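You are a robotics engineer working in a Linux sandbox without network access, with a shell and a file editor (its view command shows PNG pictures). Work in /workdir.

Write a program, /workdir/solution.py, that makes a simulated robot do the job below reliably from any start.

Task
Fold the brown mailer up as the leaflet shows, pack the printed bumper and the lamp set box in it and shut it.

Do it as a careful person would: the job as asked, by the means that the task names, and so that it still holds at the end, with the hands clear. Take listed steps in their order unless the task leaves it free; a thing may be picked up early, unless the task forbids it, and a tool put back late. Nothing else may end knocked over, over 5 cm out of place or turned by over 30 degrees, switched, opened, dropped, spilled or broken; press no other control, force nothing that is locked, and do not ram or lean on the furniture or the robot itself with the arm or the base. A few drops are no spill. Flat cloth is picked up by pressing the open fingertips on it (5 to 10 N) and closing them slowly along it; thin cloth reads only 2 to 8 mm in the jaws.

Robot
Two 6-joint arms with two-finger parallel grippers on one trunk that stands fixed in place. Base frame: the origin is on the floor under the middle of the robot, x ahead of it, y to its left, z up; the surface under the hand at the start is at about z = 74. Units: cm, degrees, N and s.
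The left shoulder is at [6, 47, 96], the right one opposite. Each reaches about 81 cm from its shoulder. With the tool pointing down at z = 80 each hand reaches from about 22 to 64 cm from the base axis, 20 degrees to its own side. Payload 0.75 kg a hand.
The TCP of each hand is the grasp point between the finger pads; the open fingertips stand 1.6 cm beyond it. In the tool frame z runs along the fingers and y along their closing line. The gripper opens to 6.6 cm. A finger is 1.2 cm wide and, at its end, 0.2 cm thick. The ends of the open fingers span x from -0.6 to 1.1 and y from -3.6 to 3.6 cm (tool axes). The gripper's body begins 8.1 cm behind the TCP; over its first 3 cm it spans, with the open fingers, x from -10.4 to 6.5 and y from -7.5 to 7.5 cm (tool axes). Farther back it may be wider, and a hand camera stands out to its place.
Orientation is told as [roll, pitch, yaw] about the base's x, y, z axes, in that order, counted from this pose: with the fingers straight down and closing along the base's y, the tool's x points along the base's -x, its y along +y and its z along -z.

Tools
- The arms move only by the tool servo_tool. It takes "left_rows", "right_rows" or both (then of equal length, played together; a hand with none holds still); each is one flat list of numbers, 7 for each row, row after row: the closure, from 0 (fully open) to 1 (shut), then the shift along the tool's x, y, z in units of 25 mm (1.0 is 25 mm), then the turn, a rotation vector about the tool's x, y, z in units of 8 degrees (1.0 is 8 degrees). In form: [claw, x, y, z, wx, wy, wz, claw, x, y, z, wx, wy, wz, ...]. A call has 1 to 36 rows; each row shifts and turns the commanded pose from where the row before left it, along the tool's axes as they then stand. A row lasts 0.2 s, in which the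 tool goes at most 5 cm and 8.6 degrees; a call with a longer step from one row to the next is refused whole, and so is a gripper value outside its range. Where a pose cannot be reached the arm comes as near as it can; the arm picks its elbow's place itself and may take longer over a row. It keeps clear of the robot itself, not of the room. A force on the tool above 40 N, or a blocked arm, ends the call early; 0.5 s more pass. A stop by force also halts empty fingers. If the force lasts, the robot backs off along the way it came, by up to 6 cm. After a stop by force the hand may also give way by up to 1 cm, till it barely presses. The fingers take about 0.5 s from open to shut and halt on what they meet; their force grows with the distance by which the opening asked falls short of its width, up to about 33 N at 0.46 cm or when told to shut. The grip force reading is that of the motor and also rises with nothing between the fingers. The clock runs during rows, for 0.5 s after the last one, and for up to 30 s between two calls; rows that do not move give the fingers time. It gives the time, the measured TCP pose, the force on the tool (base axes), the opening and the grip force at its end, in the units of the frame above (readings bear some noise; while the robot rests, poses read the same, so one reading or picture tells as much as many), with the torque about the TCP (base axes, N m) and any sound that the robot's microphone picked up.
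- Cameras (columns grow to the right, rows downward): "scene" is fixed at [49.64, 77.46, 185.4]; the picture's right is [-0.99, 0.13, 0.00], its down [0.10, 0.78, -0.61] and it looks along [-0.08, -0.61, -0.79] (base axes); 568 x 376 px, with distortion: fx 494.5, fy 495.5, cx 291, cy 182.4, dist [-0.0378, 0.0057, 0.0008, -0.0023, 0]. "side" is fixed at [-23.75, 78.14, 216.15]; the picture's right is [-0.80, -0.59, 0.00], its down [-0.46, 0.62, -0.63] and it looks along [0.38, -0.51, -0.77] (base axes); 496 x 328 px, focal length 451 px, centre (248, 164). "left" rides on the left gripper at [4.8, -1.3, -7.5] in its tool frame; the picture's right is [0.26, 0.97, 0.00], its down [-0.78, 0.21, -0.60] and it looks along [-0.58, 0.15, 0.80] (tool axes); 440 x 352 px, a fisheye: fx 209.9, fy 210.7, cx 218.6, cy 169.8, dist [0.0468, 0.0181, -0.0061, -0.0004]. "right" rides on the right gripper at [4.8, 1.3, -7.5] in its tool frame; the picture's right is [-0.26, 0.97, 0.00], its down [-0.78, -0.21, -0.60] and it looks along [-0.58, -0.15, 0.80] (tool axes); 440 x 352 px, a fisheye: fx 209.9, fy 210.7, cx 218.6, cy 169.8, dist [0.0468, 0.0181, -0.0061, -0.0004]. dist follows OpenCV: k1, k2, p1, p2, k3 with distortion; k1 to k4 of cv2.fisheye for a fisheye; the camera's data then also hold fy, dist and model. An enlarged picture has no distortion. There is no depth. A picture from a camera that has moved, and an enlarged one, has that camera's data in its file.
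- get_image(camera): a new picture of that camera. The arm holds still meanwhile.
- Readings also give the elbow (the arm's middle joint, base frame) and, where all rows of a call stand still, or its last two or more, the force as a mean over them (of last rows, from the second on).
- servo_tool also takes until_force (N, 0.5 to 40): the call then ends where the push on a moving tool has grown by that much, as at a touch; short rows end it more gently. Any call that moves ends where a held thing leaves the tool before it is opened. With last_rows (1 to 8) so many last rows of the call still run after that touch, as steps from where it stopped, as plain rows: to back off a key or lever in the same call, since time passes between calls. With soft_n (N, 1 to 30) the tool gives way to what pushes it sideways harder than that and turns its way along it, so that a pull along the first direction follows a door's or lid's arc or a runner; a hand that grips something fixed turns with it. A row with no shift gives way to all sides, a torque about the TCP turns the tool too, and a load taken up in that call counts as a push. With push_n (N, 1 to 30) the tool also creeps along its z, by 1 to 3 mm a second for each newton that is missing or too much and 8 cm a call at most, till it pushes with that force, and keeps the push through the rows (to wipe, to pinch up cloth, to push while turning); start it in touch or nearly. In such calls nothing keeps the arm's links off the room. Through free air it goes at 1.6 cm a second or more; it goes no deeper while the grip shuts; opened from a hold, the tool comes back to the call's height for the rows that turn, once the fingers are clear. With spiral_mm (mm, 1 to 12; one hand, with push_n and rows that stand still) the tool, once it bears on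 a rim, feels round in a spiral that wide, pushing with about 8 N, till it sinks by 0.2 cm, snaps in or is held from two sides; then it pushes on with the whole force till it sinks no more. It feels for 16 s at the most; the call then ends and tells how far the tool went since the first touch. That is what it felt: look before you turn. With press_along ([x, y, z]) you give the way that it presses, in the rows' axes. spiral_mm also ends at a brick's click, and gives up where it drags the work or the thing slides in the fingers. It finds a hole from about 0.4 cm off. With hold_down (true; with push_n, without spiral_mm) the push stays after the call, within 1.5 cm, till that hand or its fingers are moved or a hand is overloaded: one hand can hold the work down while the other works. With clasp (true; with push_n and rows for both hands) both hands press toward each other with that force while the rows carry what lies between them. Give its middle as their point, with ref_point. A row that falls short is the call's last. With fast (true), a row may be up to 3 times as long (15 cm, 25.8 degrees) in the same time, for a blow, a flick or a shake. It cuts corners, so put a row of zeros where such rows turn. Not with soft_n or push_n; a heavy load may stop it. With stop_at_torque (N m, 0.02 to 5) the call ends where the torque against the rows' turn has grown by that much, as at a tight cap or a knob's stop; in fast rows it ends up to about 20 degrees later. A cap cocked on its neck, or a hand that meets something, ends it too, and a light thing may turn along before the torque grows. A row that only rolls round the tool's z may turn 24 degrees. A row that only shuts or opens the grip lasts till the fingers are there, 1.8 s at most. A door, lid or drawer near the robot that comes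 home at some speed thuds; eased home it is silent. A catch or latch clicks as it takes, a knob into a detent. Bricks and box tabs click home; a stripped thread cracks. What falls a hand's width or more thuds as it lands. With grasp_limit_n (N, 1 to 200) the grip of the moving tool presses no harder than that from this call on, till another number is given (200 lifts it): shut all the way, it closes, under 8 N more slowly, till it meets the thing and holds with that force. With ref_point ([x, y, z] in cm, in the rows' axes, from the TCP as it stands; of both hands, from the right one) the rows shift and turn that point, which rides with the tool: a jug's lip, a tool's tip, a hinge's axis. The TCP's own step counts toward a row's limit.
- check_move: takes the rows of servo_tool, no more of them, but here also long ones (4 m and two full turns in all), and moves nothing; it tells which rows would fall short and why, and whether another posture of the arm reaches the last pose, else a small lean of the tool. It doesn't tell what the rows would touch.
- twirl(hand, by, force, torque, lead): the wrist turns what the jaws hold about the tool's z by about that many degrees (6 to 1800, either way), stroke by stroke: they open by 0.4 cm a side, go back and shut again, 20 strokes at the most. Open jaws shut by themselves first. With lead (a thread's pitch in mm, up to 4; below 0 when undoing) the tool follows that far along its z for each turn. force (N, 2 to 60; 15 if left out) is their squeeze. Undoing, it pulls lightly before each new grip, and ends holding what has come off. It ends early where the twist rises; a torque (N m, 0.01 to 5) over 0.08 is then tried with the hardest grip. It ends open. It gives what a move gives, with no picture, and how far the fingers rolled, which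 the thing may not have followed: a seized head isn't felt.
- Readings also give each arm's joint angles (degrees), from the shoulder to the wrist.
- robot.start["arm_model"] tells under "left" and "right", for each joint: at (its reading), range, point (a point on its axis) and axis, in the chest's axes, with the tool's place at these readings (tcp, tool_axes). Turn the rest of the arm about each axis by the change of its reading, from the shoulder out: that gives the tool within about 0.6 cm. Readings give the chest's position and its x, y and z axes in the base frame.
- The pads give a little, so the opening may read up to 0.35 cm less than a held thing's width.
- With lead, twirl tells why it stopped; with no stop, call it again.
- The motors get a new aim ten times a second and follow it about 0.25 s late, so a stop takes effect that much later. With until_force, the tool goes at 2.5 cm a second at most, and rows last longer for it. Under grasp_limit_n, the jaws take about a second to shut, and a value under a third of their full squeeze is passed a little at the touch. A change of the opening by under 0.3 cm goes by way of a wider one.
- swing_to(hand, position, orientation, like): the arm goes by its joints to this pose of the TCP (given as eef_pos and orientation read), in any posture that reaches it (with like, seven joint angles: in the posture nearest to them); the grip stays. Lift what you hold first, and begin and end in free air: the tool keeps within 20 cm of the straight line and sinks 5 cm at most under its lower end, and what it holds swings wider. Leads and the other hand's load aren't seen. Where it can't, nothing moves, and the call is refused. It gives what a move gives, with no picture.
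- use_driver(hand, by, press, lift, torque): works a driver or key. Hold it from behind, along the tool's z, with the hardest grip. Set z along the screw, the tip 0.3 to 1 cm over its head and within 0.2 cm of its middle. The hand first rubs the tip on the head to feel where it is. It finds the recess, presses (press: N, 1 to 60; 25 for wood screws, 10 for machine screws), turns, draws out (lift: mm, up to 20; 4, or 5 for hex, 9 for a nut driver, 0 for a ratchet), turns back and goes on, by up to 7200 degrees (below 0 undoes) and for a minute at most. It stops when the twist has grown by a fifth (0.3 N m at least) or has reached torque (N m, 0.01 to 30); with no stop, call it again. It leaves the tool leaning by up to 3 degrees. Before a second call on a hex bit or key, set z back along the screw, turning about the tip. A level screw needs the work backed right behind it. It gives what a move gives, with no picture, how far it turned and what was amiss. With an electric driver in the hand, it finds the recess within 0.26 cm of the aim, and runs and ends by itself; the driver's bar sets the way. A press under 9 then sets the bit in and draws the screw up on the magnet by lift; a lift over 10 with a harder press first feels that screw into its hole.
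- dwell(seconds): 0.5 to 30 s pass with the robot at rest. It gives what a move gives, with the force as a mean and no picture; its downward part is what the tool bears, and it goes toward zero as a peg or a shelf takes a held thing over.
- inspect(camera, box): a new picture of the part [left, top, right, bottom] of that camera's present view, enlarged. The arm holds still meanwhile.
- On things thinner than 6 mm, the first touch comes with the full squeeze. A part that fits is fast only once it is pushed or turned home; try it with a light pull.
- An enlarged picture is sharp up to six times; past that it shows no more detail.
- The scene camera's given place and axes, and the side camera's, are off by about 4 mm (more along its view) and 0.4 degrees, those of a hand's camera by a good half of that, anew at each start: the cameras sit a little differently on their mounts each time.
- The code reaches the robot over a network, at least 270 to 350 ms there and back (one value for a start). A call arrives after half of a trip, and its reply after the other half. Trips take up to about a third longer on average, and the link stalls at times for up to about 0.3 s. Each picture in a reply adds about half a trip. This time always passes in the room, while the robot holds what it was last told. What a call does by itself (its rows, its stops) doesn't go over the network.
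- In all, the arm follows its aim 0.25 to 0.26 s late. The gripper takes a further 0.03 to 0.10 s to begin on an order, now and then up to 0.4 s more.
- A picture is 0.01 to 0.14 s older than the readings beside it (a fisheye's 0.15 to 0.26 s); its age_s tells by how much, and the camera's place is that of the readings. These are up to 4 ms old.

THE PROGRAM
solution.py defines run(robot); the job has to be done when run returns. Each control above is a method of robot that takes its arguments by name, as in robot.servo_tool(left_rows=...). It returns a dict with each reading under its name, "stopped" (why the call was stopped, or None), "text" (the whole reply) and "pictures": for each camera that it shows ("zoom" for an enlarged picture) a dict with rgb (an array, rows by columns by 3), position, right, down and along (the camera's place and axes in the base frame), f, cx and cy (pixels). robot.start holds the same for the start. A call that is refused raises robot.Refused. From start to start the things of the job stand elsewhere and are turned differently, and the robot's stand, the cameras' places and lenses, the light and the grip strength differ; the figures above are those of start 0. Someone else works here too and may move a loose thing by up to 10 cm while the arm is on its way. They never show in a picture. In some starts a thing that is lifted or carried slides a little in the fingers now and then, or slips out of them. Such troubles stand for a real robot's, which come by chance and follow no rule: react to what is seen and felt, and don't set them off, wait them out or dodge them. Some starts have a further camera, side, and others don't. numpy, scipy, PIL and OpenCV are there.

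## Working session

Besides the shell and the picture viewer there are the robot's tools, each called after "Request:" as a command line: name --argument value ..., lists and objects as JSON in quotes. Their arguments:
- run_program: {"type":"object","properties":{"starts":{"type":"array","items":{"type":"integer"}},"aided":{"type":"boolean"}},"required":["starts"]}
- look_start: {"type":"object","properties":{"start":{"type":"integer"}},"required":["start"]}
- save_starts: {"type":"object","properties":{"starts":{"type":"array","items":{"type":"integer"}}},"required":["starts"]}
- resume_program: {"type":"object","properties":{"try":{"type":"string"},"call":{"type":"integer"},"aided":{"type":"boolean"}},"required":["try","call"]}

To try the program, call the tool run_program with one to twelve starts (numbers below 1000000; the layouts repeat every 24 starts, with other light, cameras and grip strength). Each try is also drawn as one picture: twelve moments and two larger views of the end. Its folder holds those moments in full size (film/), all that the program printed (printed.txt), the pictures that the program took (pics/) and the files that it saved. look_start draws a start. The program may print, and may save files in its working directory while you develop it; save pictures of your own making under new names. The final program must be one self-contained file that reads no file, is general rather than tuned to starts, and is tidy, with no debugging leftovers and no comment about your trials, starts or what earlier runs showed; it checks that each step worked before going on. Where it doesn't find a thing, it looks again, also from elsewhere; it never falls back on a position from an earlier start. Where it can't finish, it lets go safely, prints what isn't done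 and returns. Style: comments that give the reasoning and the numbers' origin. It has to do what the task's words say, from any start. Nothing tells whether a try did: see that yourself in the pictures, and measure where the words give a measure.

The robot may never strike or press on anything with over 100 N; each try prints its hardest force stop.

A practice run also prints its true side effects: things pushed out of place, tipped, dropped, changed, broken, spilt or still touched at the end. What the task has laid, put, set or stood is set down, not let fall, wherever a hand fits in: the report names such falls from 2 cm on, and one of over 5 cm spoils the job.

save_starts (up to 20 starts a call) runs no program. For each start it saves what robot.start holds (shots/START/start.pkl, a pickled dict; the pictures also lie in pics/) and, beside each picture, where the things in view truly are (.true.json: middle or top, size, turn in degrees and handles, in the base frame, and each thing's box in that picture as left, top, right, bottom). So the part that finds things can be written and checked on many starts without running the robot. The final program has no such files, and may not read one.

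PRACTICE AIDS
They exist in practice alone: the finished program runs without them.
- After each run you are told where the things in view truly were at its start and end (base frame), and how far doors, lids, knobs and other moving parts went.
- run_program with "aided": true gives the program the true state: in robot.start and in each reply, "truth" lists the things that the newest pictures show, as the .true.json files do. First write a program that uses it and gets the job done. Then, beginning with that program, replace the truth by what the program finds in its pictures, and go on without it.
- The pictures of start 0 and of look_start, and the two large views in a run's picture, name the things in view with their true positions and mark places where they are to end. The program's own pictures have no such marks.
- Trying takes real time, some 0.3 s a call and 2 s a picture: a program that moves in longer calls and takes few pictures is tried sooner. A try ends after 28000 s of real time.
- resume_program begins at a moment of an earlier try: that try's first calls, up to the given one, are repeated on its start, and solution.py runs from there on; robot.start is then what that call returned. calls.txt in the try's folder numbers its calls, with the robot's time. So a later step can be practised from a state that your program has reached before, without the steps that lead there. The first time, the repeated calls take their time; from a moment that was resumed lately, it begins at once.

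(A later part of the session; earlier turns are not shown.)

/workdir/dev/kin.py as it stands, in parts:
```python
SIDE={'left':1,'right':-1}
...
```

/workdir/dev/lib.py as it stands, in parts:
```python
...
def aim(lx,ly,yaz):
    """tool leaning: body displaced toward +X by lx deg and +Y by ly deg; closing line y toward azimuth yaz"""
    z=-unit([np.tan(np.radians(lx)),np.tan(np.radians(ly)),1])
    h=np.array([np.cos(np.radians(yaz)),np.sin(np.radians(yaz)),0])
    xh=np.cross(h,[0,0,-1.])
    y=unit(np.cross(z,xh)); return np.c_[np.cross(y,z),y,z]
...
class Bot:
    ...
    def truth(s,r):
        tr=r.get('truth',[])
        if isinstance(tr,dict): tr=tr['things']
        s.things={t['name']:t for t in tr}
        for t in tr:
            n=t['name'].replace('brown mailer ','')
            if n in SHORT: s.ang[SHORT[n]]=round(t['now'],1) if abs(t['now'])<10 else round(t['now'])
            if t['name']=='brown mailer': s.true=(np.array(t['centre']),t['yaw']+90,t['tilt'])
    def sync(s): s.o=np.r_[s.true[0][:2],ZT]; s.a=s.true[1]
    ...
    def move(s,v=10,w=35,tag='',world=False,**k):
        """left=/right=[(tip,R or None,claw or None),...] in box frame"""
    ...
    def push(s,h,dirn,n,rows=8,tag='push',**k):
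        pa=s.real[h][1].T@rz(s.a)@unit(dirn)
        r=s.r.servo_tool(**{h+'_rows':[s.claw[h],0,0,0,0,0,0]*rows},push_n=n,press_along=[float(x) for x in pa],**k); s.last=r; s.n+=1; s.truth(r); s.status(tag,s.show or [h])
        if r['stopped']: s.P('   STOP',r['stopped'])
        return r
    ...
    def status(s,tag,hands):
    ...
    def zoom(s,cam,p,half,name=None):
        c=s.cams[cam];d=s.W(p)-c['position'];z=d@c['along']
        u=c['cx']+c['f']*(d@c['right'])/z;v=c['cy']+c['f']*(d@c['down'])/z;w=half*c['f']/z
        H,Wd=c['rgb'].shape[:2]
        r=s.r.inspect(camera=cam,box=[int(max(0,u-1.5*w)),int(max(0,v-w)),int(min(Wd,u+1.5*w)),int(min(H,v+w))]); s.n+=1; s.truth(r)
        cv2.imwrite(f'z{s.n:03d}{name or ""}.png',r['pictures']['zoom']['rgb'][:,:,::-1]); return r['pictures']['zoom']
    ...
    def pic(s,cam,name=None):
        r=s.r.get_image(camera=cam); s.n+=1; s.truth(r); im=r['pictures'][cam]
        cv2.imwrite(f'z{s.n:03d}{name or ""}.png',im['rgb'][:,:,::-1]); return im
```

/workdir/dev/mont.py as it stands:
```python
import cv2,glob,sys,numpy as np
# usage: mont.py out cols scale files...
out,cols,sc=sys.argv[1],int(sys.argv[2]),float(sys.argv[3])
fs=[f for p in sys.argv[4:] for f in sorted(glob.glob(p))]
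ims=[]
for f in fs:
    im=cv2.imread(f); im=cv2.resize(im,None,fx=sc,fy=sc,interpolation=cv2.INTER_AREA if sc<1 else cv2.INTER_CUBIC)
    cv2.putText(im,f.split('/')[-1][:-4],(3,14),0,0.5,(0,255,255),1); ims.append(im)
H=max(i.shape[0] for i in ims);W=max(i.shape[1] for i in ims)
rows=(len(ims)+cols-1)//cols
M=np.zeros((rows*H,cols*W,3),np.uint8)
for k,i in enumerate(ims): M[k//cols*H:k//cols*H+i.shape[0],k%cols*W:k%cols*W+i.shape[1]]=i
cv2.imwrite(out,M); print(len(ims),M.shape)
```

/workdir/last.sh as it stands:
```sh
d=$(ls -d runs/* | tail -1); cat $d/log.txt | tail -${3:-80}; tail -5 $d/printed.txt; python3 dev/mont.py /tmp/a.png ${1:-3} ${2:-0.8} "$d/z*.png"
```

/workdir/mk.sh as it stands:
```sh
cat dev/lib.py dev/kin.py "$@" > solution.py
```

```bash
cd /workdir; sh last.sh 4 0.8
```

```text
1 app |r [-7.84, -2.85, 7.75] e[0.11, 0.15, -0.25] 0.6d F[-4, -17, 1] w6.6 |box [0.0, 0.0] 0 t0 
2 down |r [-7.98, -3.13, 1.74] e[-0.03, -0.13, -0.26] 0.6d F[1, 4, 5] w6.6 |box [0.0, 0.0] 0 t0 
3 touch |r [-7.97, -3.12, 0.77] e[-0.02, -0.12, 0.61] 0.8d F[-2, -5, 19] w6.6 |box [0.0, 0.0] 0 t0 
4 down |r [-7.82, -3.11, 1.81] e[0.13, -0.11, -0.19] 0.5d F[-8, -18, 3] w6.6 |box [0.0, 0.0] 0 t0 
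5 touch |r [-7.61, -2.79, 0.94] e[0.34, 0.21, 0.48] 0.8d F[5, 9, 15] w6.5 |box [0.0, 0.0] 0 t0 
[(np.float64(0.7684949553376583), np.float64(-8.399884022771847)), (np.float64(0.9419815640264773), np.float64(7.499816179221312))]
tilt error -0.6482514379243897 table 0.24952313258387637
6 up |r [-7.92, -3.06, 1.55] e[0.03, -0.06, -0.45] 0.5d F[8, 20, -7] w6.6 |box [-0.1, -0.1] 0 t0 
7 touch |r [-7.98, -3.26, 0.48] e[-0.03, -0.26, 0.13] 0.8d F[0, -1, 13] w6.6 |box [-0.1, -0.1] 0 t0 
8 push |r [-7.94, -3.21, 0.48] e[0.01, -0.21, 0.13] 1.2d F[0, -2, 20] w6.6 |box [-0.1, -0.1] 0 t0 
[-0.5, 0.9, 0.33] [-1.8, 0.7, 85.0]
9 close |r [-8.88, -2.99, 0.39] e[-0.93, 0.01, 0.04] 1.3d F[-10, -15, 22] w4.0 |box [0.1, 0.0] 0 t0 
3.5 None
10 rot |r [-8.56, -2.71, 0.59] e[-0.61, 0.29, 0.24] 4.3d F[-11, -18, 15] w3.9 |box [0.3, 0.2] 0 t0 
0.1 [2.6, -0.2, 84.4] [0.17, -0.51, -0.06] None
10 rot |r [-8.52, -2.59, 0.82] e[-0.57, 0.41, 0.47] 9.4d F[-13, -20, 19] w3.8 |box [0.4, 0.2] 0 t0 
0.1 [7.7, -0.3, 84.2] [0.07, -0.57, -0.18] None
10 rot |r [-8.5, -2.54, 1.08] e[-0.55, 0.46, 0.73] 14.4d F[-13, -21, 21] w3.8 |box [0.4, 0.2] 0 t0 
0.0 [12.7, -0.6, 84.2] [0.06, -0.56, -0.09] None
10 rot |r [-8.43, -2.49, 1.32] e[-0.48, 0.51, 0.97] 19.3d F[-14, -20, 20] w3.8 |box [0.4, 0.2] 0 t0 
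0.2 [17.6, -0.7, 84.2] [0.08, -0.56, -0.09] None
10 rot |r [-8.34, -2.43, 1.54] e[-0.39, 0.57, 1.19] 24.5d F[-11, -15, 22] w3.7 |box [0.4, 0.2] 0 t0 
0.1 [22.8, -0.5, 84.1] [-0.06, -0.51, -0.16] None
10 rot |r [-8.22, -2.38, 1.77] e[-0.27, 0.62, 1.42] 29.4d F[-14, -22, 22] w3.7 |box [0.4, 0.2] 0 t0 
0.1 [27.7, -0.6, 84.1] [-0.04, -0.55, -0.14] None
10 rot |r [-8.09, -2.38, 1.99] e[-0.14, 0.62, 1.64] 34.5d F[-14, -22, 24] w3.7 |box [0.4, 0.2] 0 t0 
0.0 [32.8, -1.2, 84.1] [-0.09, -0.49, -0.17] None
11 open |r [-8.66, -2.08, 2.82] e[-0.71, 0.92, 2.47] 35.4d F[-8, -8, 6] w6.5 |box [0.8, 0.6] 0 t0 
4 (282, 1408, 3)
```

View /tmp/a.png

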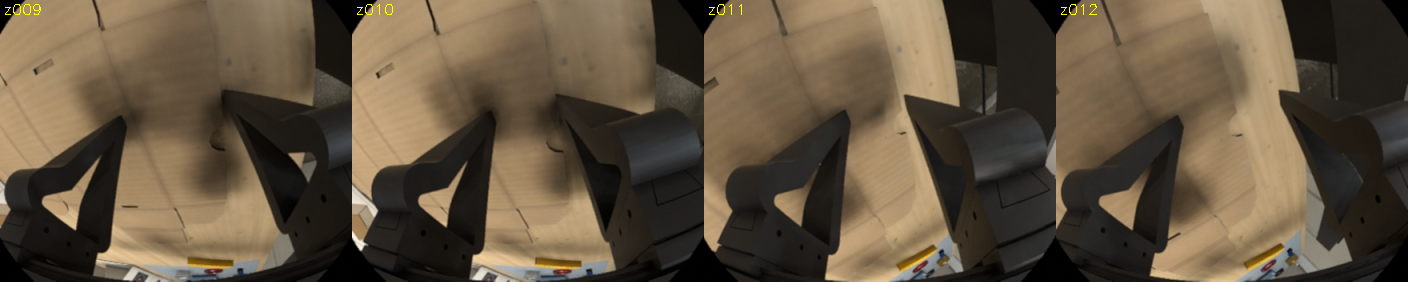

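```bash
cd /workdir
cat > dev/e1.py <<'E'
def run(robot):
    b=Bot(robot); b.sync(); b.show=['left','right']
    X=-8.2
    def both(Y,z,tag,v=3,lean=8,**k):
        a={}
        for h,s in SIDE.items():
            R=aim(0,lean*s,90); a[h]=[(np.array((X,Y*s,z))-3.3*s*R[:,1],R,0)]
        b.move(v=v,tag=tag,**a,**k)
    both(20,12,'app',20)
    both(14,8,'app',20)
    both(14,1.2,'down',8)
    both(14,0.1,'touch',1.5)
    b.pic('left'); b.pic('right')
    both(12.8,0.15,'push',2)
    both(11.4,0.15,'push',2)
    for f,d in((15,1.5),(30,1.3),(45,1.0),(60,0.6)):
        f=np.radians(f)
        both(8.5+4.5*np.cos(f)-d,0.2+4.5*np.sin(f),f'lift{np.degrees(f):.0f}',4)
    b.pic('left'); b.pic('right')
    for Y,z in((10,3.4),(14,3.4),(14,0.8),(11,2),(8.7,2.6),(14,2.6),(14,1),(11,2),(7.5,2.6),(14,2.6)):
        both(Y,z,f'fold{Y}')
    r=robot.dwell(seconds=30); b.truth(r); b.status('dwell',[])
    b.zoom('scene',(-8,0,0),14)
E
sh mk.sh dev/e1.py
```

```text
(no output)
```

Request:
run_program --starts '[6]' --aided true

```text
start 6: the program ran to its end; ended at 68 s after 26 calls; force stops 2, the hardest at 40 N; side effects: none; picture: runs/029_start6/film.png
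truly, at the start (base frame, cm): brown mailer middle [37.9, 1.3, 74.1], turned -96.0 degrees; printed bumper middle [34.1, 37.4, 74.8], turned 142.0 degrees; brown mailer inside top [38.3, 1.2, 74.3], turned -96.0 degrees; lamp set box middle [33.4, -26.6, 74.9], turned -78.0 degrees; brown mailer right wall top middle [36.3, -13.6, 74.1], turned to -0.0 degrees (shut 90.0, open 0.0); brown mailer right outer wall middle [36.7, -10.4, 74.1], turned to -0.0 degrees (shut 90.0, open 0.0); brown mailer right inner wall middle [36.0, -16.7, 74.1], turned to -0.0 degrees (shut 90.0, open 0.0); brown mailer right front ear middle [28.9, -8.6, 74.1], turned to -0.0 degrees (shut 90.0, open 0.0); brown mailer left front ear middle [31.1, 12.8, 74.1], turned to -0.0 degrees (shut 90.0, open 0.0); brown mailer left wall top middle [39.4, 16.2, 74.1], turned to -0.0 degrees (shut 90.0, open 0.0); brown mailer left outer wall middle [39.1, 13.0, 74.1], turned to -0.0 degrees (shut 90.0, open 0.0); brown mailer left inner wall middle [39.7, 19.3, 74.1], turned to -0.0 degrees (shut 90.0, open 0.0); brown mailer right back ear middle [44.6, -10.2, 74.1], turned to 0.0 degrees (shut 90.0, open 0.0); brown mailer front wall middle [29.9, 2.1, 74.1], turned to 0.0 degrees (shut 90.0, open 0.0); brown mailer left back ear middle [46.9, 11.2, 74.1], turned to 0.0 degrees (shut 90.0, open 0.0); brown mailer back wall middle [45.9, 0.5, 74.1], turned to -0.0 degrees (shut 90.0, open 0.0)
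truly, at the end (base frame, cm): brown mailer middle [37.8, 1.5, 74.2], turned -96.0 degrees; printed bumper middle [34.1, 37.4, 74.8], turned 142.0 degrees; lamp set box middle [33.4, -26.6, 74.9], turned -78.0 degrees; brown mailer left front ear middle [31.0, 12.7, 75.4], turned to 33.9 degrees (shut 90.0, open 0.0); brown mailer right front ear middle [28.8, -7.9, 75.5], turned to 35.8 degrees (shut 90.0, open 0.0); brown mailer left outer wall middle [39.0, 13.2, 74.2], turned to -0.0 degrees (shut 90.0, open 0.0); brown mailer right outer wall middle [36.5, -10.1, 74.2], turned to 0.0 degrees (shut 90.0, open 0.0); brown mailer left wall top middle [39.4, 16.4, 74.2], turned to 0.1 degrees (shut 90.0, open 0.0); brown mailer right wall top middle [36.1, -13.4, 74.2], turned to -0.0 degrees (shut 90.0, open 0.0); brown mailer left inner wall middle [39.7, 19.6, 74.2], turned to 0.1 degrees (shut 90.0, open 0.0); brown mailer right inner wall middle [35.8, -16.5, 74.2], turned to -0.0 degrees (shut 90.0, open 0.0); brown mailer front wall middle [29.8, 2.4, 74.2], turned to -0.0 degrees (shut 90.0, open 0.0); brown mailer left back ear middle [46.8, 11.4, 74.2], turned to 0.8 degrees (shut 90.0, open 0.0); brown mailer right back ear middle [44.5, -10.0, 74.2], turned to 0.0 degrees (shut 90.0, open 0.0); brown mailer back wall middle [45.8, 0.7, 74.2], turned to 0.2 degrees (shut 90.0, open 0.0); brown mailer right lid wing middle [52.6, -9.9, 74.2], turned to 0.1 degrees (shut 90.0, open 0.0)
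truly, parts that move: brown mailer right wall top turns from 90 (shut) to 0 (open) degrees: -0 at the start, -0 to -0 on the way, -0 at the end; brown mailer right outer wall turns from 90 (shut) to 0 (open) degrees: -0 at the start, -0 to -0 on the way, 0 at the end; brown mailer right inner wall turns from 90 (shut) to 0 (open) degrees: -0 at the start, -0 to -0 on the way, -0 at the end; brown mailer right front ear turns from 90 (shut) to 0 (open) degrees: -0 at the start, -1 to 70.6 on the way, 35.8 at the end; brown mailer left front ear turns from 90 (shut) to 0 (open) degrees: -0 at the start, -0.6 to 67.1 on the way, 33.9 at the end; brown mailer left wall top turns from 90 (shut) to 0 (open) degrees: -0 at the start, -0 to 0.1 on the way, 0.1 at the end; brown mailer left outer wall turns from 90 (shut) to 0 (open) degrees: -0 at the start, -0 to 0.5 on the way, -0 at the end; brown mailer left inner wall turns from 90 (shut) to 0 (open) degrees: -0 at the start, -0 to 0.1 on the way, 0.1 at the end
```

```bash
cd /workdir; sh last.sh 5 0.7
```

```text
1 app |l [-8.31, 16.77, 12.38] e[-0.11, 0.04, -0.08] 0.4d F[0, -1, 6] w6.6 |r [-8.32, -16.77, 12.46] e[-0.12, -0.04, -0.0] 0.2d F[2, 1, 5] w6.6 |box [0.0, 0.0] 0 t0 
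2 app |l [-8.1, 10.78, 8.56] e[0.1, 0.04, 0.1] 0.1d F[-8, 9, 3] w6.6 |r [-8.28, -10.86, 8.53] e[-0.08, -0.13, 0.07] 0.5d F[-6, -12, 3] w6.6 |box [0.0, 0.0] 0 t0 
3 down |l [-8.47, 10.78, 1.55] e[-0.27, 0.05, -0.11] 0.4d F[1, -2, 6] w6.6 |r [-8.37, -10.7, 1.49] e[-0.17, 0.03, -0.16] 0.2d F[0, 2, 5] w6.6 |box [0.0, 0.0] 0 t0 
4 touch |l [-8.5, 10.8, 0.55] e[-0.3, 0.06, -0.01] 0.3d F[0, 0, 9] w6.6 |r [-8.38, -10.71, 0.67] e[-0.18, 0.02, 0.12] 0.2d F[0, 0, 13] w6.6 |box [0.0, 0.0] 0 t0 
7 push |l [-8.22, 9.73, 0.52] e[-0.02, 0.2, -0.09] 0.6d F[-9, 11, 5] w6.6 |r [-8.2, -9.93, 0.66] e[0.0, -0.4, 0.05] 0.7d F[-6, -17, 10] w6.6 |box [-0.0, 0.2] 0 t0 
8 push |l [-8.16, 9.74, 0.45] e[0.04, 1.61, -0.16] 2.0d F[4, -4, 4] w6.6 |r [-8.11, -9.83, 0.55] e[0.09, -1.7, -0.06] 2.6d F[2, 4, 4] w6.6 |box [-0.0, 0.2] 0 t0 Rfe-1.0
   STOP stopped in row 4 (right hand): the force on the tool passed its limit at 40 N (the readings are from after the stop); the commanded pose is now the measured one []
9 lift15 |l [-8.07, 9.95, 0.81] e[0.13, 1.88, -1.01] 2.6d F[-3, 18, -10] w6.6 |r [-8.16, -9.62, 0.8] e[0.04, -1.54, -1.02] 2.5d F[-3, -20, -8] w6.6 |box [0.1, 0.4] -1 t1 
10 lift30 |l [-7.97, 9.58, 2.28] e[0.23, 1.75, -0.63] 2.2d F[-3, 17, -5] w6.6 |r [-8.13, -9.51, 1.9] e[0.07, -1.68, -1.01] 2.8d F[-1, -17, -7] w6.6 |box [0.2, 0.3] -1 t0 Lfe23 Rfe16
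11 lift45 |l [-7.99, 8.34, 4.12] e[0.21, 0.93, 0.28] 1.1d F[-7, 14, 3] w6.6 |r [-8.11, -8.54, 3.74] e[0.09, -1.13, -0.1] 1.6d F[-4, -17, 3] w6.6 |box [0.2, 0.3] -1 t0 Lfe49 Rfe42
12 lift60 |l [-8.02, 6.77, 5.2] e[0.18, -0.11, 0.65] 1.0d F[-4, 3, -3] w6.6 |r [-8.05, -6.79, 5.36] e[0.15, 0.1, 0.8] 1.2d F[-3, -8, -4] w6.6 |box [0.2, 0.2] 0 t0 Lfe30 Rfe29
15 fold10 |l [-8.08, 6.63, 3.82] e[0.12, -0.1, -0.03] 0.7d F[-7, 7, 5] w6.6 |r [-8.24, -6.72, 3.77] e[-0.04, 0.01, -0.09] 0.5d F[-5, -14, 3] w6.6 |box [0.2, 0.2] 0 t0 Lfe30 Rfe29
16 fold14 |l [-8.36, 10.84, 3.84] e[-0.16, 0.11, -0.02] 0.4d F[10, -10, -7] w6.6 |r [-8.24, -10.81, 3.77] e[-0.04, -0.08, -0.09] 0.6d F[6, 15, -7] w6.6 |box [0.2, 0.2] 0 t0 Lfe30 Rfe29
17 fold14 |l [-8.35, 11.06, 0.91] e[-0.15, 0.33, -0.35] 0.3d F[-3, 3, 5] w6.6 |r [-8.22, -10.95, 1.04] e[-0.02, -0.22, -0.22] 0.3d F[-1, 0, 5] w6.6 |box [0.2, 0.2] 0 t0 Lfe30 Rfe29
18 fold11 |l [-8.13, 7.93, 2.32] e[0.07, 0.2, -0.14] 0.4d F[-9, 11, 5] w6.6 |r [-8.24, -8.04, 2.35] e[-0.04, -0.31, -0.11] 0.4d F[-5, -15, 4] w6.6 |box [0.2, 0.2] 0 t0 Lfe49 Rfe48
19 fold8.7 |l [-8.07, 6.53, 2.46] e[0.13, 1.1, -0.6] 1.4d F[-12, 24, 3] w6.6 |r [-8.06, -6.39, 2.49] e[0.14, -0.96, -0.57] 1.6d F[-7, -30, 3] w6.6 |box [0.2, 0.2] 0 t0 Lfe67 Rfe71
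20 fold14 |l [-8.16, 10.82, 2.99] e[0.04, 0.08, -0.07] 0.4d F[9, -11, -6] w6.6 |r [-8.21, -10.8, 2.87] e[-0.01, -0.07, -0.19] 0.4d F[7, 15, -7] w6.6 |box [-0.1, 0.2] 0 t0 Lfe33 Rfe35
21 fold14 |l [-8.23, 10.94, 1.23] e[-0.03, 0.2, -0.22] 0.2d F[2, -2, 6] w6.6 |r [-8.23, -10.88, 1.29] e[-0.03, -0.15, -0.17] 0.3d F[1, 1, 6] w6.6 |box [-0.1, 0.2] 0 t0 Lfe33 Rfe35
22 fold11 |l [-8.3, 7.91, 2.33] e[-0.1, 0.18, -0.13] 0.6d F[-8, 11, 4] w6.6 |r [-8.28, -8.06, 2.37] e[-0.08, -0.33, -0.09] 0.5d F[-6, -16, 4] w6.6 |box [-0.0, 0.2] 0 t0 Lfe49 Rfe48
23 fold7.5 |l [-7.53, 6.92, 1.85] e[0.67, 2.69, -1.21] 3.1d F[7, -6, -1] w6.6 |r [-7.74, -6.56, 1.64] e[0.46, -2.33, -1.42] 3.5d F[6, 11, -3] w6.6 |box [0.2, 0.2] 0 t0 Lfe62 Rfe67
   STOP stopped in row 6 (right hand): the force on the tool passed its limit at 40 N (the readings are from after the stop) (hand on the other arm); the commanded pose is now the measured one []
24 fold14 |l [-8.34, 10.64, 3.31] e[-0.14, -0.09, 0.25] 0.3d F[9, -10, -7] w6.6 |r [-8.31, -10.68, 3.35] e[-0.11, 0.05, 0.29] 0.6d F[7, 15, -7] w6.6 |box [-0.1, 0.2] 0 t0 Lfe34 Rfe36
24 dwell |box [-0.1, 0.2] 0 t0 Lfe34 Rfe36
5 (264, 1990, 3)
```

View /tmp/a.png

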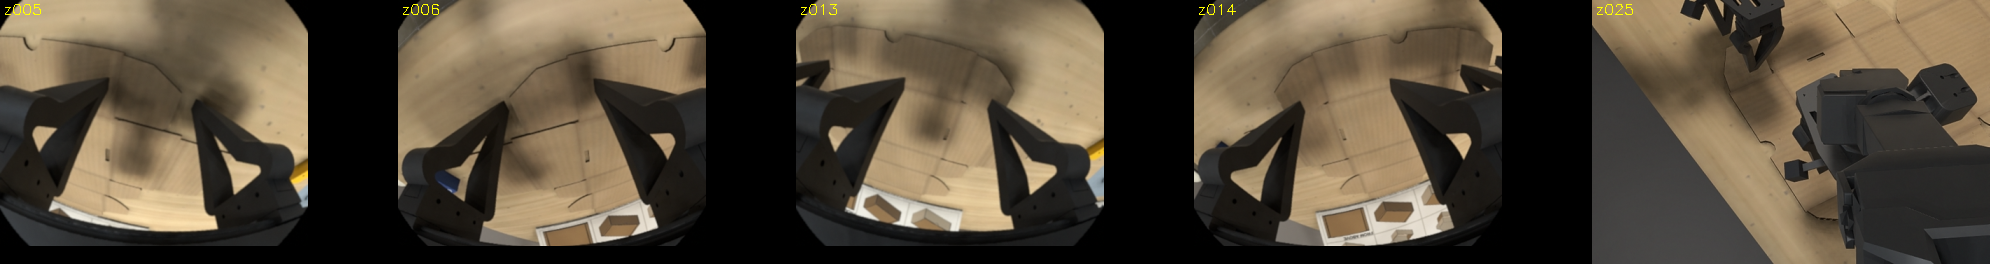

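```bash
cd /workdir
cat > dev/e2.py <<'E'
def run(robot):
    b=Bot(robot); b.sync(); b.show=['left']
    X=-8.2
    b.move(left=[((X,11,8),),((X,14.5,8),aim(0,25,90),1),((X,14.5,1.5),)],right=[((X,-11,8),),((X+3,-8,8),aim(0,-30,90),1),((X+3,-8,1.5),)],v=10)
    b.move(right=[((X+3,-8,0.6),)],v=2)
    b.push('right',(0,0,-1),12,8,hold_down=True)
    b.pic('left')
    r=3.3
    def arc(f): f=np.radians(f); return (X,8.5+r*np.cos(f)+0.35*np.sin(f),0.15+r*np.sin(f)-0.35*np.cos(f))
    for m in(60,90,110,130,150,165):
        b.move(left=[(arc(f),) for f in range(30,m+1,15 if m%15==0 else 10)],v=5,tag=f'to{m}')
        b.move(left=[(arc(f),) for f in range(m,29,-15)],v=6,tag='back')
    b.pic('left')
E
sh mk.sh dev/e2.py
```

```text
(no output)
```

Request:
resume_program --try "runs/029_start6" --call 24 --aided true

```text
start 6: the program ran to its end; ended at 72 s after 17 calls; force stops 3, the hardest at 40 N; side effects: mailer front is still touched; picture: runs/030_start6/film.png
truly, at the start (base frame, cm): brown mailer middle [37.9, 1.3, 74.1], turned -96.0 degrees; printed bumper middle [34.1, 37.4, 74.8], turned 142.0 degrees; brown mailer inside top [38.3, 1.2, 74.3], turned -96.0 degrees; lamp set box middle [33.4, -26.6, 74.9], turned -78.0 degrees; brown mailer right wall top middle [36.3, -13.6, 74.1], turned to -0.0 degrees (shut 90.0, open 0.0); brown mailer right outer wall middle [36.7, -10.4, 74.1], turned to -0.0 degrees (shut 90.0, open 0.0); brown mailer right inner wall middle [36.0, -16.7, 74.1], turned to -0.0 degrees (shut 90.0, open 0.0); brown mailer right front ear middle [28.9, -8.6, 74.1], turned to -0.0 degrees (shut 90.0, open 0.0); brown mailer left front ear middle [31.1, 12.8, 74.1], turned to -0.0 degrees (shut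 90.0, open 0.0); brown mailer left wall top middle [39.4, 16.2, 74.1], turned to -0.0 degrees (shut 90.0, open 0.0); brown mailer left outer wall middle [39.1, 13.0, 74.1], turned to -0.0 degrees (shut 90.0, open 0.0); brown mailer left inner wall middle [39.7, 19.3, 74.1], turned to -0.0 degrees (shut 90.0, open 0.0); brown mailer right back ear middle [44.6, -10.2, 74.1], turned to 0.0 degrees (shut 90.0, open 0.0); brown mailer front wall middle [29.9, 2.1, 74.1], turned to 0.0 degrees (shut 90.0, open 0.0); brown mailer left back ear middle [46.9, 11.2, 74.1], turned to 0.0 degrees (shut 90.0, open 0.0); brown mailer back wall middle [45.9, 0.5, 74.1], turned to -0.0 degrees (shut 90.0, open 0.0)
truly, at the end (base frame, cm): brown mailer middle [37.9, -4.0, 74.2], turned -84.0 degrees; printed bumper middle [34.1, 37.4, 74.8], turned 142.0 degrees; brown mailer inside top [38.3, -4.0, 74.3], turned -84.0 degrees; lamp set box middle [33.6, -28.6, 74.9], turned -96.0 degrees; brown mailer front wall middle [29.9, -4.9, 74.2], turned to 0.0 degrees (shut 90.0, open 0.0); brown mailer left inner wall middle [35.8, 14.0, 74.2], turned to 0.1 degrees (shut 90.0, open 0.0); brown mailer left wall top middle [36.2, 10.8, 74.2], turned to 0.1 degrees (shut 90.0, open 0.0); brown mailer right front ear middle [31.2, -15.2, 75.4], turned to 33.9 degrees (shut 90.0, open 0.0); brown mailer left outer wall middle [36.6, 7.6, 74.2], turned to 0.0 degrees (shut 90.0, open 0.0); brown mailer left front ear middle [28.8, 5.5, 75.1], turned to 26.2 degrees (shut 90.0, open 0.0); brown mailer right outer wall middle [39.2, -15.7, 74.2], turned to 0.0 degrees (shut 90.0, open 0.0); brown mailer back wall middle [45.9, -3.1, 74.2], turned to -0.0 degrees (shut 90.0, open 0.0); brown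 mailer right wall top middle [39.6, -18.9, 74.2], turned to 0.0 degrees (shut 90.0, open 0.0); brown mailer left back ear middle [44.5, 7.5, 74.2], turned to 0.9 degrees (shut 90.0, open 0.0); brown mailer right back ear middle [47.0, -13.8, 74.2], turned to 0.1 degrees (shut 90.0, open 0.0); brown mailer right inner wall middle [39.9, -22.1, 74.2], turned to 0.0 degrees (shut 90.0, open 0.0)
truly, parts that move: brown mailer right wall top turns from 90 (shut) to 0 (open) degrees: -0 at the start, -0 to -0 on the way, 0 at the end; brown mailer right outer wall turns from 90 (shut) to 0 (open) degrees: -0 at the start, -0 to -0 on the way, 0 at the end; brown mailer right inner wall turns from 90 (shut) to 0 (open) degrees: -0 at the start, -0 to -0 on the way, 0 at the end; brown mailer right front ear turns from 90 (shut) to 0 (open) degrees: -0 at the start, -0.9 to 70 on the way, 33.9 at the end; brown mailer left front ear turns from 90 (shut) to 0 (open) degrees: -0 at the start, -0.4 to 67.9 on the way, 26.2 at the end; brown mailer left wall top turns from 90 (shut) to 0 (open) degrees: -0 at the start, -0 to 0.2 on the way, 0.1 at the end; brown mailer left outer wall turns from 90 (shut) to 0 (open) degrees: -0 at the start, -0 to 0.7 on the way, 0 at the end; brown mailer left inner wall turns from 90 (shut) to 0 (open) degrees: -0 at the start, -0 to 0.1 on the way, 0.1 at the end
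```

```bash
cd /workdir; sh last.sh 5 0.7
```

```text
1  |l [-8.27, 14.6, 2.07] e[-0.07, 0.1, 0.57] 0.9d F[-4, 3, 6] w0.0 |box [0.0, 0.0] 0 t0 Lbe1.0 Lfe35 Rfe34
2  |l [-8.24, 14.58, 2.02] e[-0.04, 0.08, 0.52] 0.9d F[-3, 1, 6] w0.0 |box [0.0, 0.0] 0 t0 Lbe1.0 Lfe35 Rfe34
3 push |l [-8.22, 14.6, 1.99] e[-0.02, 0.1, 0.49] 0.9d F[-3, 1, 7] w0.0 |box [0.2, 0.5] -1 t0 Lbe1.0 Lfe35 Rfe34
5 to60 |l [-7.44, 12.72, 2.58] e[0.76, 2.26, -0.25] 1.5d F[3, -2, 4] w0.0 |box [0.5, 0.3] -1 t0 Lbe1.0 Lfe40 Rfe34
   STOP stopped in row 5 (left hand): the force on the tool passed its limit at 40 N (the readings are from after the stop); the commanded pose is now the measured one []
6 back |l [-8.53, 12.04, 0.78] e[-0.33, 0.5, -0.72] 0.9d F[-1, -1, 5] w0.0 |box [0.5, -1.0] 3 t0 Lbe1.0 Lfe29 Rfe34
7 to90 |l [-8.51, 9.27, 2.88] e[-0.31, 0.42, -0.57] 0.9d F[-9, 8, 4] w0.0 |box [0.4, -2.3] 6 t0 Lbe1.0 Lfe38 Rfe34
8 back |l [-8.55, 12.01, 0.75] e[-0.35, 0.48, -0.75] 0.9d F[-1, 0, 4] w0.0 |box [0.4, -2.3] 6 t0 Lbe1.0 Lfe35 Rfe34
9 to110 |l [-8.58, 8.07, 2.73] e[-0.38, 0.37, -0.64] 1.0d F[-8, 8, 5] w0.0 |box [0.4, -3.5] 8 t0 Lbe1.0 Lfe28 Rfe34
10 back |l [-8.51, 11.87, 1.15] e[-0.31, 0.47, -0.61] 1.0d F[1, -2, 5] w0.0 |box [0.4, -3.5] 8 t0 Lbe1.0 Lfe28 Rfe34
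11 to130 |l [-8.43, 7.0, 2.22] e[-0.23, 0.35, -0.69] 1.1d F[-7, 9, 5] w0.0 |box [0.6, -4.6] 10 t0 Lbe1.0 Lfe22 Rfe34
12 back |l [-8.54, 11.67, 1.31] e[-0.34, 0.42, -0.69] 0.9d F[2, -3, 5] w0.0 |box [0.6, -4.6] 10 t0 Lbe1.0 Lfe26 Rfe34
13 to150 |l [-8.46, 6.1, 1.36] e[-0.26, 0.28, -0.75] 1.0d F[-7, 8, 7] w0.0 |box [0.7, -5.3] 12 t0 Lfe26 Rfe34
14 back |l [-8.56, 11.94, 0.77] e[-0.36, 0.4, -0.73] 0.9d F[2, -3, 4] w0.0 |box [0.7, -5.3] 12 t0 Lfe26 Rfe34
15 to165 |l [-8.47, 5.78, 0.57] e[-0.27, 0.37, -0.77] 1.1d F[-7, 6, 7] w0.0 |box [0.7, -5.7] 12 t0 Lfe20 Rfe34
16 back |l [-8.5, 11.97, 0.62] e[-0.3, 0.43, -0.88] 1.0d F[0, -1, 4] w0.0 |box [0.7, -5.7] 12 t0 Lfe26 Rfe34
2 (246, 1540, 3)
```

```bash
cd /workdir; cat > dev/e2.py <<'E'
def run(robot):
    b=Bot(robot); b.sync(); b.show=['left']
    X=-8.2
    R=aim(0,8,90)
    def L(Y,z): return (np.array((X,Y,z))-3.3*R[:,1],R,0)
    b.move(left=[((X,11,8),)],right=[((X,-11,8),),((X+4,-7,8),aim(0,-30,0),1),((X+4,-7,1.5),)],v=10)
    b.move(right=[((X+4,-7,0.6),)],v=2)
    b.push('right',(0,0,-1),15,8,hold_down=True); b.sync()
    b.move(left=[L(14.5,6),L(14.5,0.8)],v=8)
    b.pic('left')
    for m in(60,90,110,130,150,165):
        def arc(f,r=3.3): f=np.radians(f); return L(8.5+r*np.cos(f)+0.15*np.sin(f),0.15+r*np.sin(f)-0.15*np.cos(f))
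        P=[L(11.5,1.7),L(10.5,2.6)]+[arc(f) for f in range(70,m,10)]+([arc(m)] if m>60 else [])
        b.move(left=P,v=5,tag=f'to{m}')
        b.move(left=P[::-1]+[L(14.5,1)],v=6,tag='back')
    b.pic('left')
E
sh mk.sh dev/e2.py
```

```text
(no output)
```

Request:
resume_program --try "runs/029_start6" --call 24 --aided true

```text
start 6: the program ran to its end; ended at 86 s after 18 calls; force stops 0; side effects: mailer is still touched; picture: runs/031_start6/film.png
truly, at the start (base frame, cm): brown mailer middle [37.9, 1.3, 74.1], turned -96.0 degrees; printed bumper middle [34.1, 37.4, 74.8], turned 142.0 degrees; brown mailer inside top [38.3, 1.2, 74.3], turned -96.0 degrees; lamp set box middle [33.4, -26.6, 74.9], turned -78.0 degrees; brown mailer right wall top middle [36.3, -13.6, 74.1], turned to -0.0 degrees (shut 90.0, open 0.0); brown mailer right outer wall middle [36.7, -10.4, 74.1], turned to -0.0 degrees (shut 90.0, open 0.0); brown mailer right inner wall middle [36.0, -16.7, 74.1], turned to -0.0 degrees (shut 90.0, open 0.0); brown mailer right front ear middle [28.9, -8.6, 74.1], turned to -0.0 degrees (shut 90.0, open 0.0); brown mailer left front ear middle [31.1, 12.8, 74.1], turned to -0.0 degrees (shut 90.0, open 0.0); brown mailer left wall top middle [39.4, 16.2, 74.1], turned to -0.0 degrees (shut 90.0, open 0.0); brown mailer left outer wall middle [39.1, 13.0, 74.1], turned to -0.0 degrees (shut 90.0, open 0.0); brown mailer left inner wall middle [39.7, 19.3, 74.1], turned to -0.0 degrees (shut 90.0, open 0.0); brown mailer right back ear middle [44.6, -10.2, 74.1], turned to 0.0 degrees (shut 90.0, open 0.0); brown mailer front wall middle [29.9, 2.1, 74.1], turned to 0.0 degrees (shut 90.0, open 0.0); brown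 mailer left back ear middle [46.9, 11.2, 74.1], turned to 0.0 degrees (shut 90.0, open 0.0); brown mailer back wall middle [45.9, 0.5, 74.1], turned to -0.0 degrees (shut 90.0, open 0.0)
truly, at the end (base frame, cm): brown mailer middle [38.3, 2.6, 74.1], turned -97.0 degrees; printed bumper middle [34.1, 37.4, 74.8], turned 142.0 degrees; brown mailer inside top [38.7, 2.5, 74.3], turned -97.0 degrees; lamp set box middle [33.4, -26.6, 74.9], turned -78.0 degrees; brown mailer left front ear middle [31.5, 12.3, 76.4], turned to 80.1 degrees (shut 90.0, open 0.0); brown mailer right front ear middle [29.3, -6.8, 75.4], turned to 34.3 degrees (shut 90.0, open 0.0); brown mailer right outer wall middle [37.0, -9.1, 74.2], turned to 0.1 degrees (shut 90.0, open 0.0); brown mailer front wall middle [30.3, 3.5, 74.2], turned to 0.1 degrees (shut 90.0, open 0.0); brown mailer left outer wall middle [39.7, 14.2, 74.2], turned to 0.2 degrees (shut 90.0, open 0.0); brown mailer right wall top middle [36.6, -12.3, 74.2], turned to -0.0 degrees (shut 90.0, open 0.0); brown mailer left wall top middle [40.0, 17.4, 74.2], turned to 0.1 degrees (shut 90.0, open 0.0); brown mailer left inner wall middle [40.4, 20.6, 74.2], turned to 0.1 degrees (shut 90.0, open 0.0); brown mailer right inner wall middle [36.2, -15.5, 74.2], turned to -0.0 degrees (shut 90.0, open 0.0); brown mailer right back ear middle [44.9, -9.0, 74.2], turned to 0.0 degrees (shut 90.0, open 0.0); brown mailer back wall middle [46.3, 1.6, 74.2], turned to -0.0 degrees (shut 90.0, open 0.0); brown mailer left back ear middle [47.4, 12.3, 74.2], turned to 0.9 degrees (shut 90.0, open 0.0)
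truly, parts that move: brown mailer right wall top turns from 90 (shut) to 0 (open) degrees: -0 at the start, -0 to -0 on the way, -0 at the end; brown mailer right outer wall turns from 90 (shut) to 0 (open) degrees: -0 at the start, -0 to 0.1 on the way, 0.1 at the end; brown mailer right inner wall turns from 90 (shut) to 0 (open) degrees: -0 at the start, -0 to -0 on the way, -0 at the end; brown mailer right front ear turns from 90 (shut) to 0 (open) degrees: -0 at the start, -0 to 34.4 on the way, 34.3 at the end; brown mailer left front ear turns from 90 (shut) to 0 (open) degrees: -0 at the start, -0 to 153.1 on the way, 80.1 at the end; brown mailer left wall top turns from 90 (shut) to 0 (open) degrees: -0 at the start, -0 to 0.2 on the way, 0.1 at the end; brown mailer left outer wall turns from 90 (shut) to 0 (open) degrees: -0 at the start, -0 to 0.2 on the way, 0.2 at the end; brown mailer left inner wall turns from 90 (shut) to 0 (open) degrees: -0 at the start, -0 to 0.1 on the way, 0.1 at the end
```

```bash
cd /workdir; sh last.sh 5 0.7
```

```text
1  |l [-7.93, 11.0, 9.05] e[0.27, 0.0, 1.05] 1.5d F[3, -4, -6] w6.6 |box [0.0, 0.0] 0 t0 Lbe1.0 Lfe35 Rfe34
2  |l [-7.92, 10.99, 9.09] e[0.28, -0.01, 1.09] 1.6d F[4, -3, -7] w6.6 |box [0.0, 0.0] 0 t0 Lbe1.0 Lfe35 Rfe34
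3 push |l [-7.9, 10.97, 9.16] e[0.3, -0.03, 1.16] 1.7d F[4, -4, -7] w6.6 |box [0.2, 0.5] -1 t0 Lbe1.0 Lfe35 Rfe34
4  |l [-7.96, 11.21, 1.93] e[0.24, -0.02, 0.67] 1.3d F[2, -2, 6] w6.6 |box [0.0, 0.0] 0 t0 Lbe1.0 Lfe35 Rfe34
6 to60 |l [-7.85, 7.3, 3.82] e[0.35, 0.07, 0.77] 1.2d F[0, 2, -9] w6.6 |box [0.0, 0.0] 0 t0 Lbe1.0 Lfe58 Rfe34
7 back |l [-7.94, 11.17, 2.25] e[0.26, -0.06, 0.79] 1.2d F[9, -9, -7] w6.6 |box [-0.0, 0.1] 0 t0 Lbe1.0 Lfe35 Rfe34
8 to90 |l [-7.99, 5.6, 4.55] e[0.21, 0.22, 0.64] 0.9d F[-8, 10, 3] w6.6 |box [-0.0, 0.1] 0 t0 Lbe1.0 Lfe82 Rfe34
9 back |l [-8.0, 11.08, 2.3] e[0.2, -0.15, 0.84] 1.3d F[10, -10, -7] w6.6 |box [0.1, 0.1] 0 t0 Lbe1.0 Lfe40 Rfe34
10 to110 |l [-7.95, 4.47, 4.48] e[0.25, 0.23, 0.72] 0.9d F[-8, 11, 2] w6.6 |box [0.1, 0.2] 0 t0 Lfe99 Rfe34
11 back |l [-7.93, 11.25, 2.32] e[0.27, 0.02, 0.86] 1.4d F[10, -9, -7] w6.6 |box [0.1, 0.2] 0 t0 Lfe49 Rfe34
12 to130 |l [-7.89, 3.36, 4.0] e[0.31, 0.14, 0.77] 1.0d F[-9, 12, 3] w6.6 |box [0.1, 0.2] 0 t0 Lfe118 Rfe34
13 back |l [-7.93, 11.2, 2.3] e[0.27, -0.03, 0.84] 1.2d F[9, -10, -8] w6.6 |box [0.1, 0.3] 0 t0 Lfe60 Rfe34
14 to150 |l [-7.85, 2.53, 3.27] e[0.35, 0.08, 0.88] 1.1d F[-7, 11, 5] w6.6 |box [0.2, 0.3] 0 t0 Lfe137 Rfe34
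15 back |l [-7.86, 11.19, 2.2] e[0.34, -0.05, 0.74] 1.2d F[10, -9, -7] w6.6 |box [0.2, 0.3] 0 t0 Lfe71 Rfe34
16 to165 |l [-7.8, 2.11, 2.45] e[0.4, 0.02, 0.85] 1.1d F[-9, 10, 5] w6.6 |box [0.2, 0.3] 0 t0 Lfe153 Rfe34
17 back |l [-8.0, 11.17, 2.33] e[0.2, -0.06, 0.87] 1.3d F[10, -10, -7] w6.6 |box [0.1, 0.4] 0 t0 Lfe80 Rfe34
2 (246, 1540, 3)
```

```bash
cd /workdir
cat > dev/e2.py <<'E'
def run(robot):
    b=Bot(robot); b.sync(); b.show=['left']
    X=-8.2
    R=aim(0,8,90)
    def L(Y,z): return (np.array((X,Y,z-0.8))-3.3*R[:,1],R,0)
    b.move(left=[((X,11,8),)],right=[((X,-11,8),),((X+4,-7,8),aim(0,-30,0),1),((X+4,-7,1.5),)],v=10)
    b.move(right=[((X+4,-7,0.6),)],v=2)
    b.push('right',(0,0,-1),15,8,hold_down=True); b.sync()
    b.move(left=[L(14.5,6),L(14.5,1)],v=8)
    b.pic('left')
    for m,t in((100,0),(100,0),(100,10),(100,30),(100,30),(130,0),(130,30),(170,0),(178,0),(178,20)):
        def arc(f,r=3.3): f=np.radians(f); return L(8.5+r*np.cos(f)+0.15*np.sin(f),0.15+r*np.sin(f)-0.15*np.cos(f))
        P=[L(11.5,1.7),L(10.5,2.6)]+[arc(f) for f in range(70,m,10)]+([arc(m)] if m>60 else [])
        b.move(left=P,v=8,tag=f'to{m}')
        if t: r=robot.dwell(seconds=t); b.truth(r); b.last=r; b.status(f'dwell{t}',['left'])
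        b.move(left=P[::-1]+[L(14.5,1.5)],v=10,tag='back')
    b.pic('left')
E
sh mk.sh dev/e2.py
```

```text
(no output)
```

Request:
resume_program --try "runs/029_start6" --call 24 --aided true

```text
start 6: the program ran to its end; ended at 230 s after 31 calls; force stops 0; side effects: mailer is still touched; picture: runs/032_start6/film.png
truly, at the start (base frame, cm): brown mailer middle [37.9, 1.3, 74.1], turned -96.0 degrees; printed bumper middle [34.1, 37.4, 74.8], turned 142.0 degrees; brown mailer inside top [38.3, 1.2, 74.3], turned -96.0 degrees; lamp set box middle [33.4, -26.6, 74.9], turned -78.0 degrees; brown mailer right wall top middle [36.3, -13.6, 74.1], turned to -0.0 degrees (shut 90.0, open 0.0); brown mailer right outer wall middle [36.7, -10.4, 74.1], turned to -0.0 degrees (shut 90.0, open 0.0); brown mailer right inner wall middle [36.0, -16.7, 74.1], turned to -0.0 degrees (shut 90.0, open 0.0); brown mailer right front ear middle [28.9, -8.6, 74.1], turned to -0.0 degrees (shut 90.0, open 0.0); brown mailer left front ear middle [31.1, 12.8, 74.1], turned to -0.0 degrees (shut 90.0, open 0.0); brown mailer left wall top middle [39.4, 16.2, 74.1], turned to -0.0 degrees (shut 90.0, open 0.0); brown mailer left outer wall middle [39.1, 13.0, 74.1], turned to -0.0 degrees (shut 90.0, open 0.0); brown mailer left inner wall middle [39.7, 19.3, 74.1], turned to -0.0 degrees (shut 90.0, open 0.0); brown mailer right back ear middle [44.6, -10.2, 74.1], turned to 0.0 degrees (shut 90.0, open 0.0); brown mailer front wall middle [29.9, 2.1, 74.1], turned to 0.0 degrees (shut 90.0, open 0.0); brown mailer left back ear middle [46.9, 11.2, 74.1], turned to 0.0 degrees (shut 90.0, open 0.0); brown mailer back wall middle [45.9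, 0.5, 74.1], turned to -0.0 degrees (shut 90.0, open 0.0)
truly, at the end (base frame, cm): brown mailer middle [38.5, 3.0, 74.1], turned -96.0 degrees; printed bumper middle [34.1, 37.4, 74.8], turned 142.0 degrees; brown mailer inside top [38.9, 2.9, 74.3], turned -96.0 degrees; lamp set box middle [33.4, -26.6, 74.9], turned -78.0 degrees; brown mailer left front ear middle [31.6, 11.9, 76.4], turned to 98.1 degrees (shut 90.0, open 0.0); brown mailer right front ear middle [29.6, -6.5, 75.4], turned to 34.1 degrees (shut 90.0, open 0.0); brown mailer right outer wall middle [37.3, -8.7, 74.2], turned to 0.1 degrees (shut 90.0, open 0.0); brown mailer right wall top middle [37.0, -11.9, 74.2], turned to -0.0 degrees (shut 90.0, open 0.0); brown mailer front wall middle [30.6, 3.8, 74.2], turned to 0.1 degrees (shut 90.0, open 0.0); brown mailer left outer wall middle [39.8, 14.7, 74.2], turned to 0.1 degrees (shut 90.0, open 0.0); brown mailer left wall top middle [40.1, 17.9, 74.2], turned to 0.1 degrees (shut 90.0, open 0.0); brown mailer left inner wall middle [40.5, 21.0, 74.2], turned to 0.1 degrees (shut 90.0, open 0.0); brown mailer right inner wall middle [36.6, -15.0, 74.2], turned to -0.0 degrees (shut 90.0, open 0.0); brown mailer right back ear middle [45.3, -8.5, 74.2], turned to 0.0 degrees (shut 90.0, open 0.0); brown mailer back wall middle [46.6, 2.1, 74.2], turned to -0.0 degrees (shut 90.0, open 0.0); brown mailer left back ear middle [47.6, 12.8, 74.2], turned to 0.8 degrees (shut 90.0, open 0.0)
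truly, parts that move: brown mailer right wall top turns from 90 (shut) to 0 (open) degrees: -0 at the start, -0 to -0 on the way, -0 at the end; brown mailer right outer wall turns from 90 (shut) to 0 (open) degrees: -0 at the start, -0 to 0.1 on the way, 0.1 at the end; brown mailer right inner wall turns from 90 (shut) to 0 (open) degrees: -0 at the start, -0 to -0 on the way, -0 at the end; brown mailer right front ear turns from 90 (shut) to 0 (open) degrees: -0 at the start, -0 to 34.4 on the way, 34.1 at the end; brown mailer left front ear turns from 90 (shut) to 0 (open) degrees: -0 at the start, -0 to 172 on the way, 98.1 at the end; brown mailer left wall top turns from 90 (shut) to 0 (open) degrees: -0 at the start, -0 to 0.2 on the way, 0.1 at the end; brown mailer left outer wall turns from 90 (shut) to 0 (open) degrees: -0 at the start, -0 to 0.2 on the way, 0.1 at the end; brown mailer left inner wall turns from 90 (shut) to 0 (open) degrees: -0 at the start, -0 to 0.1 on the way, 0.1 at the end
```

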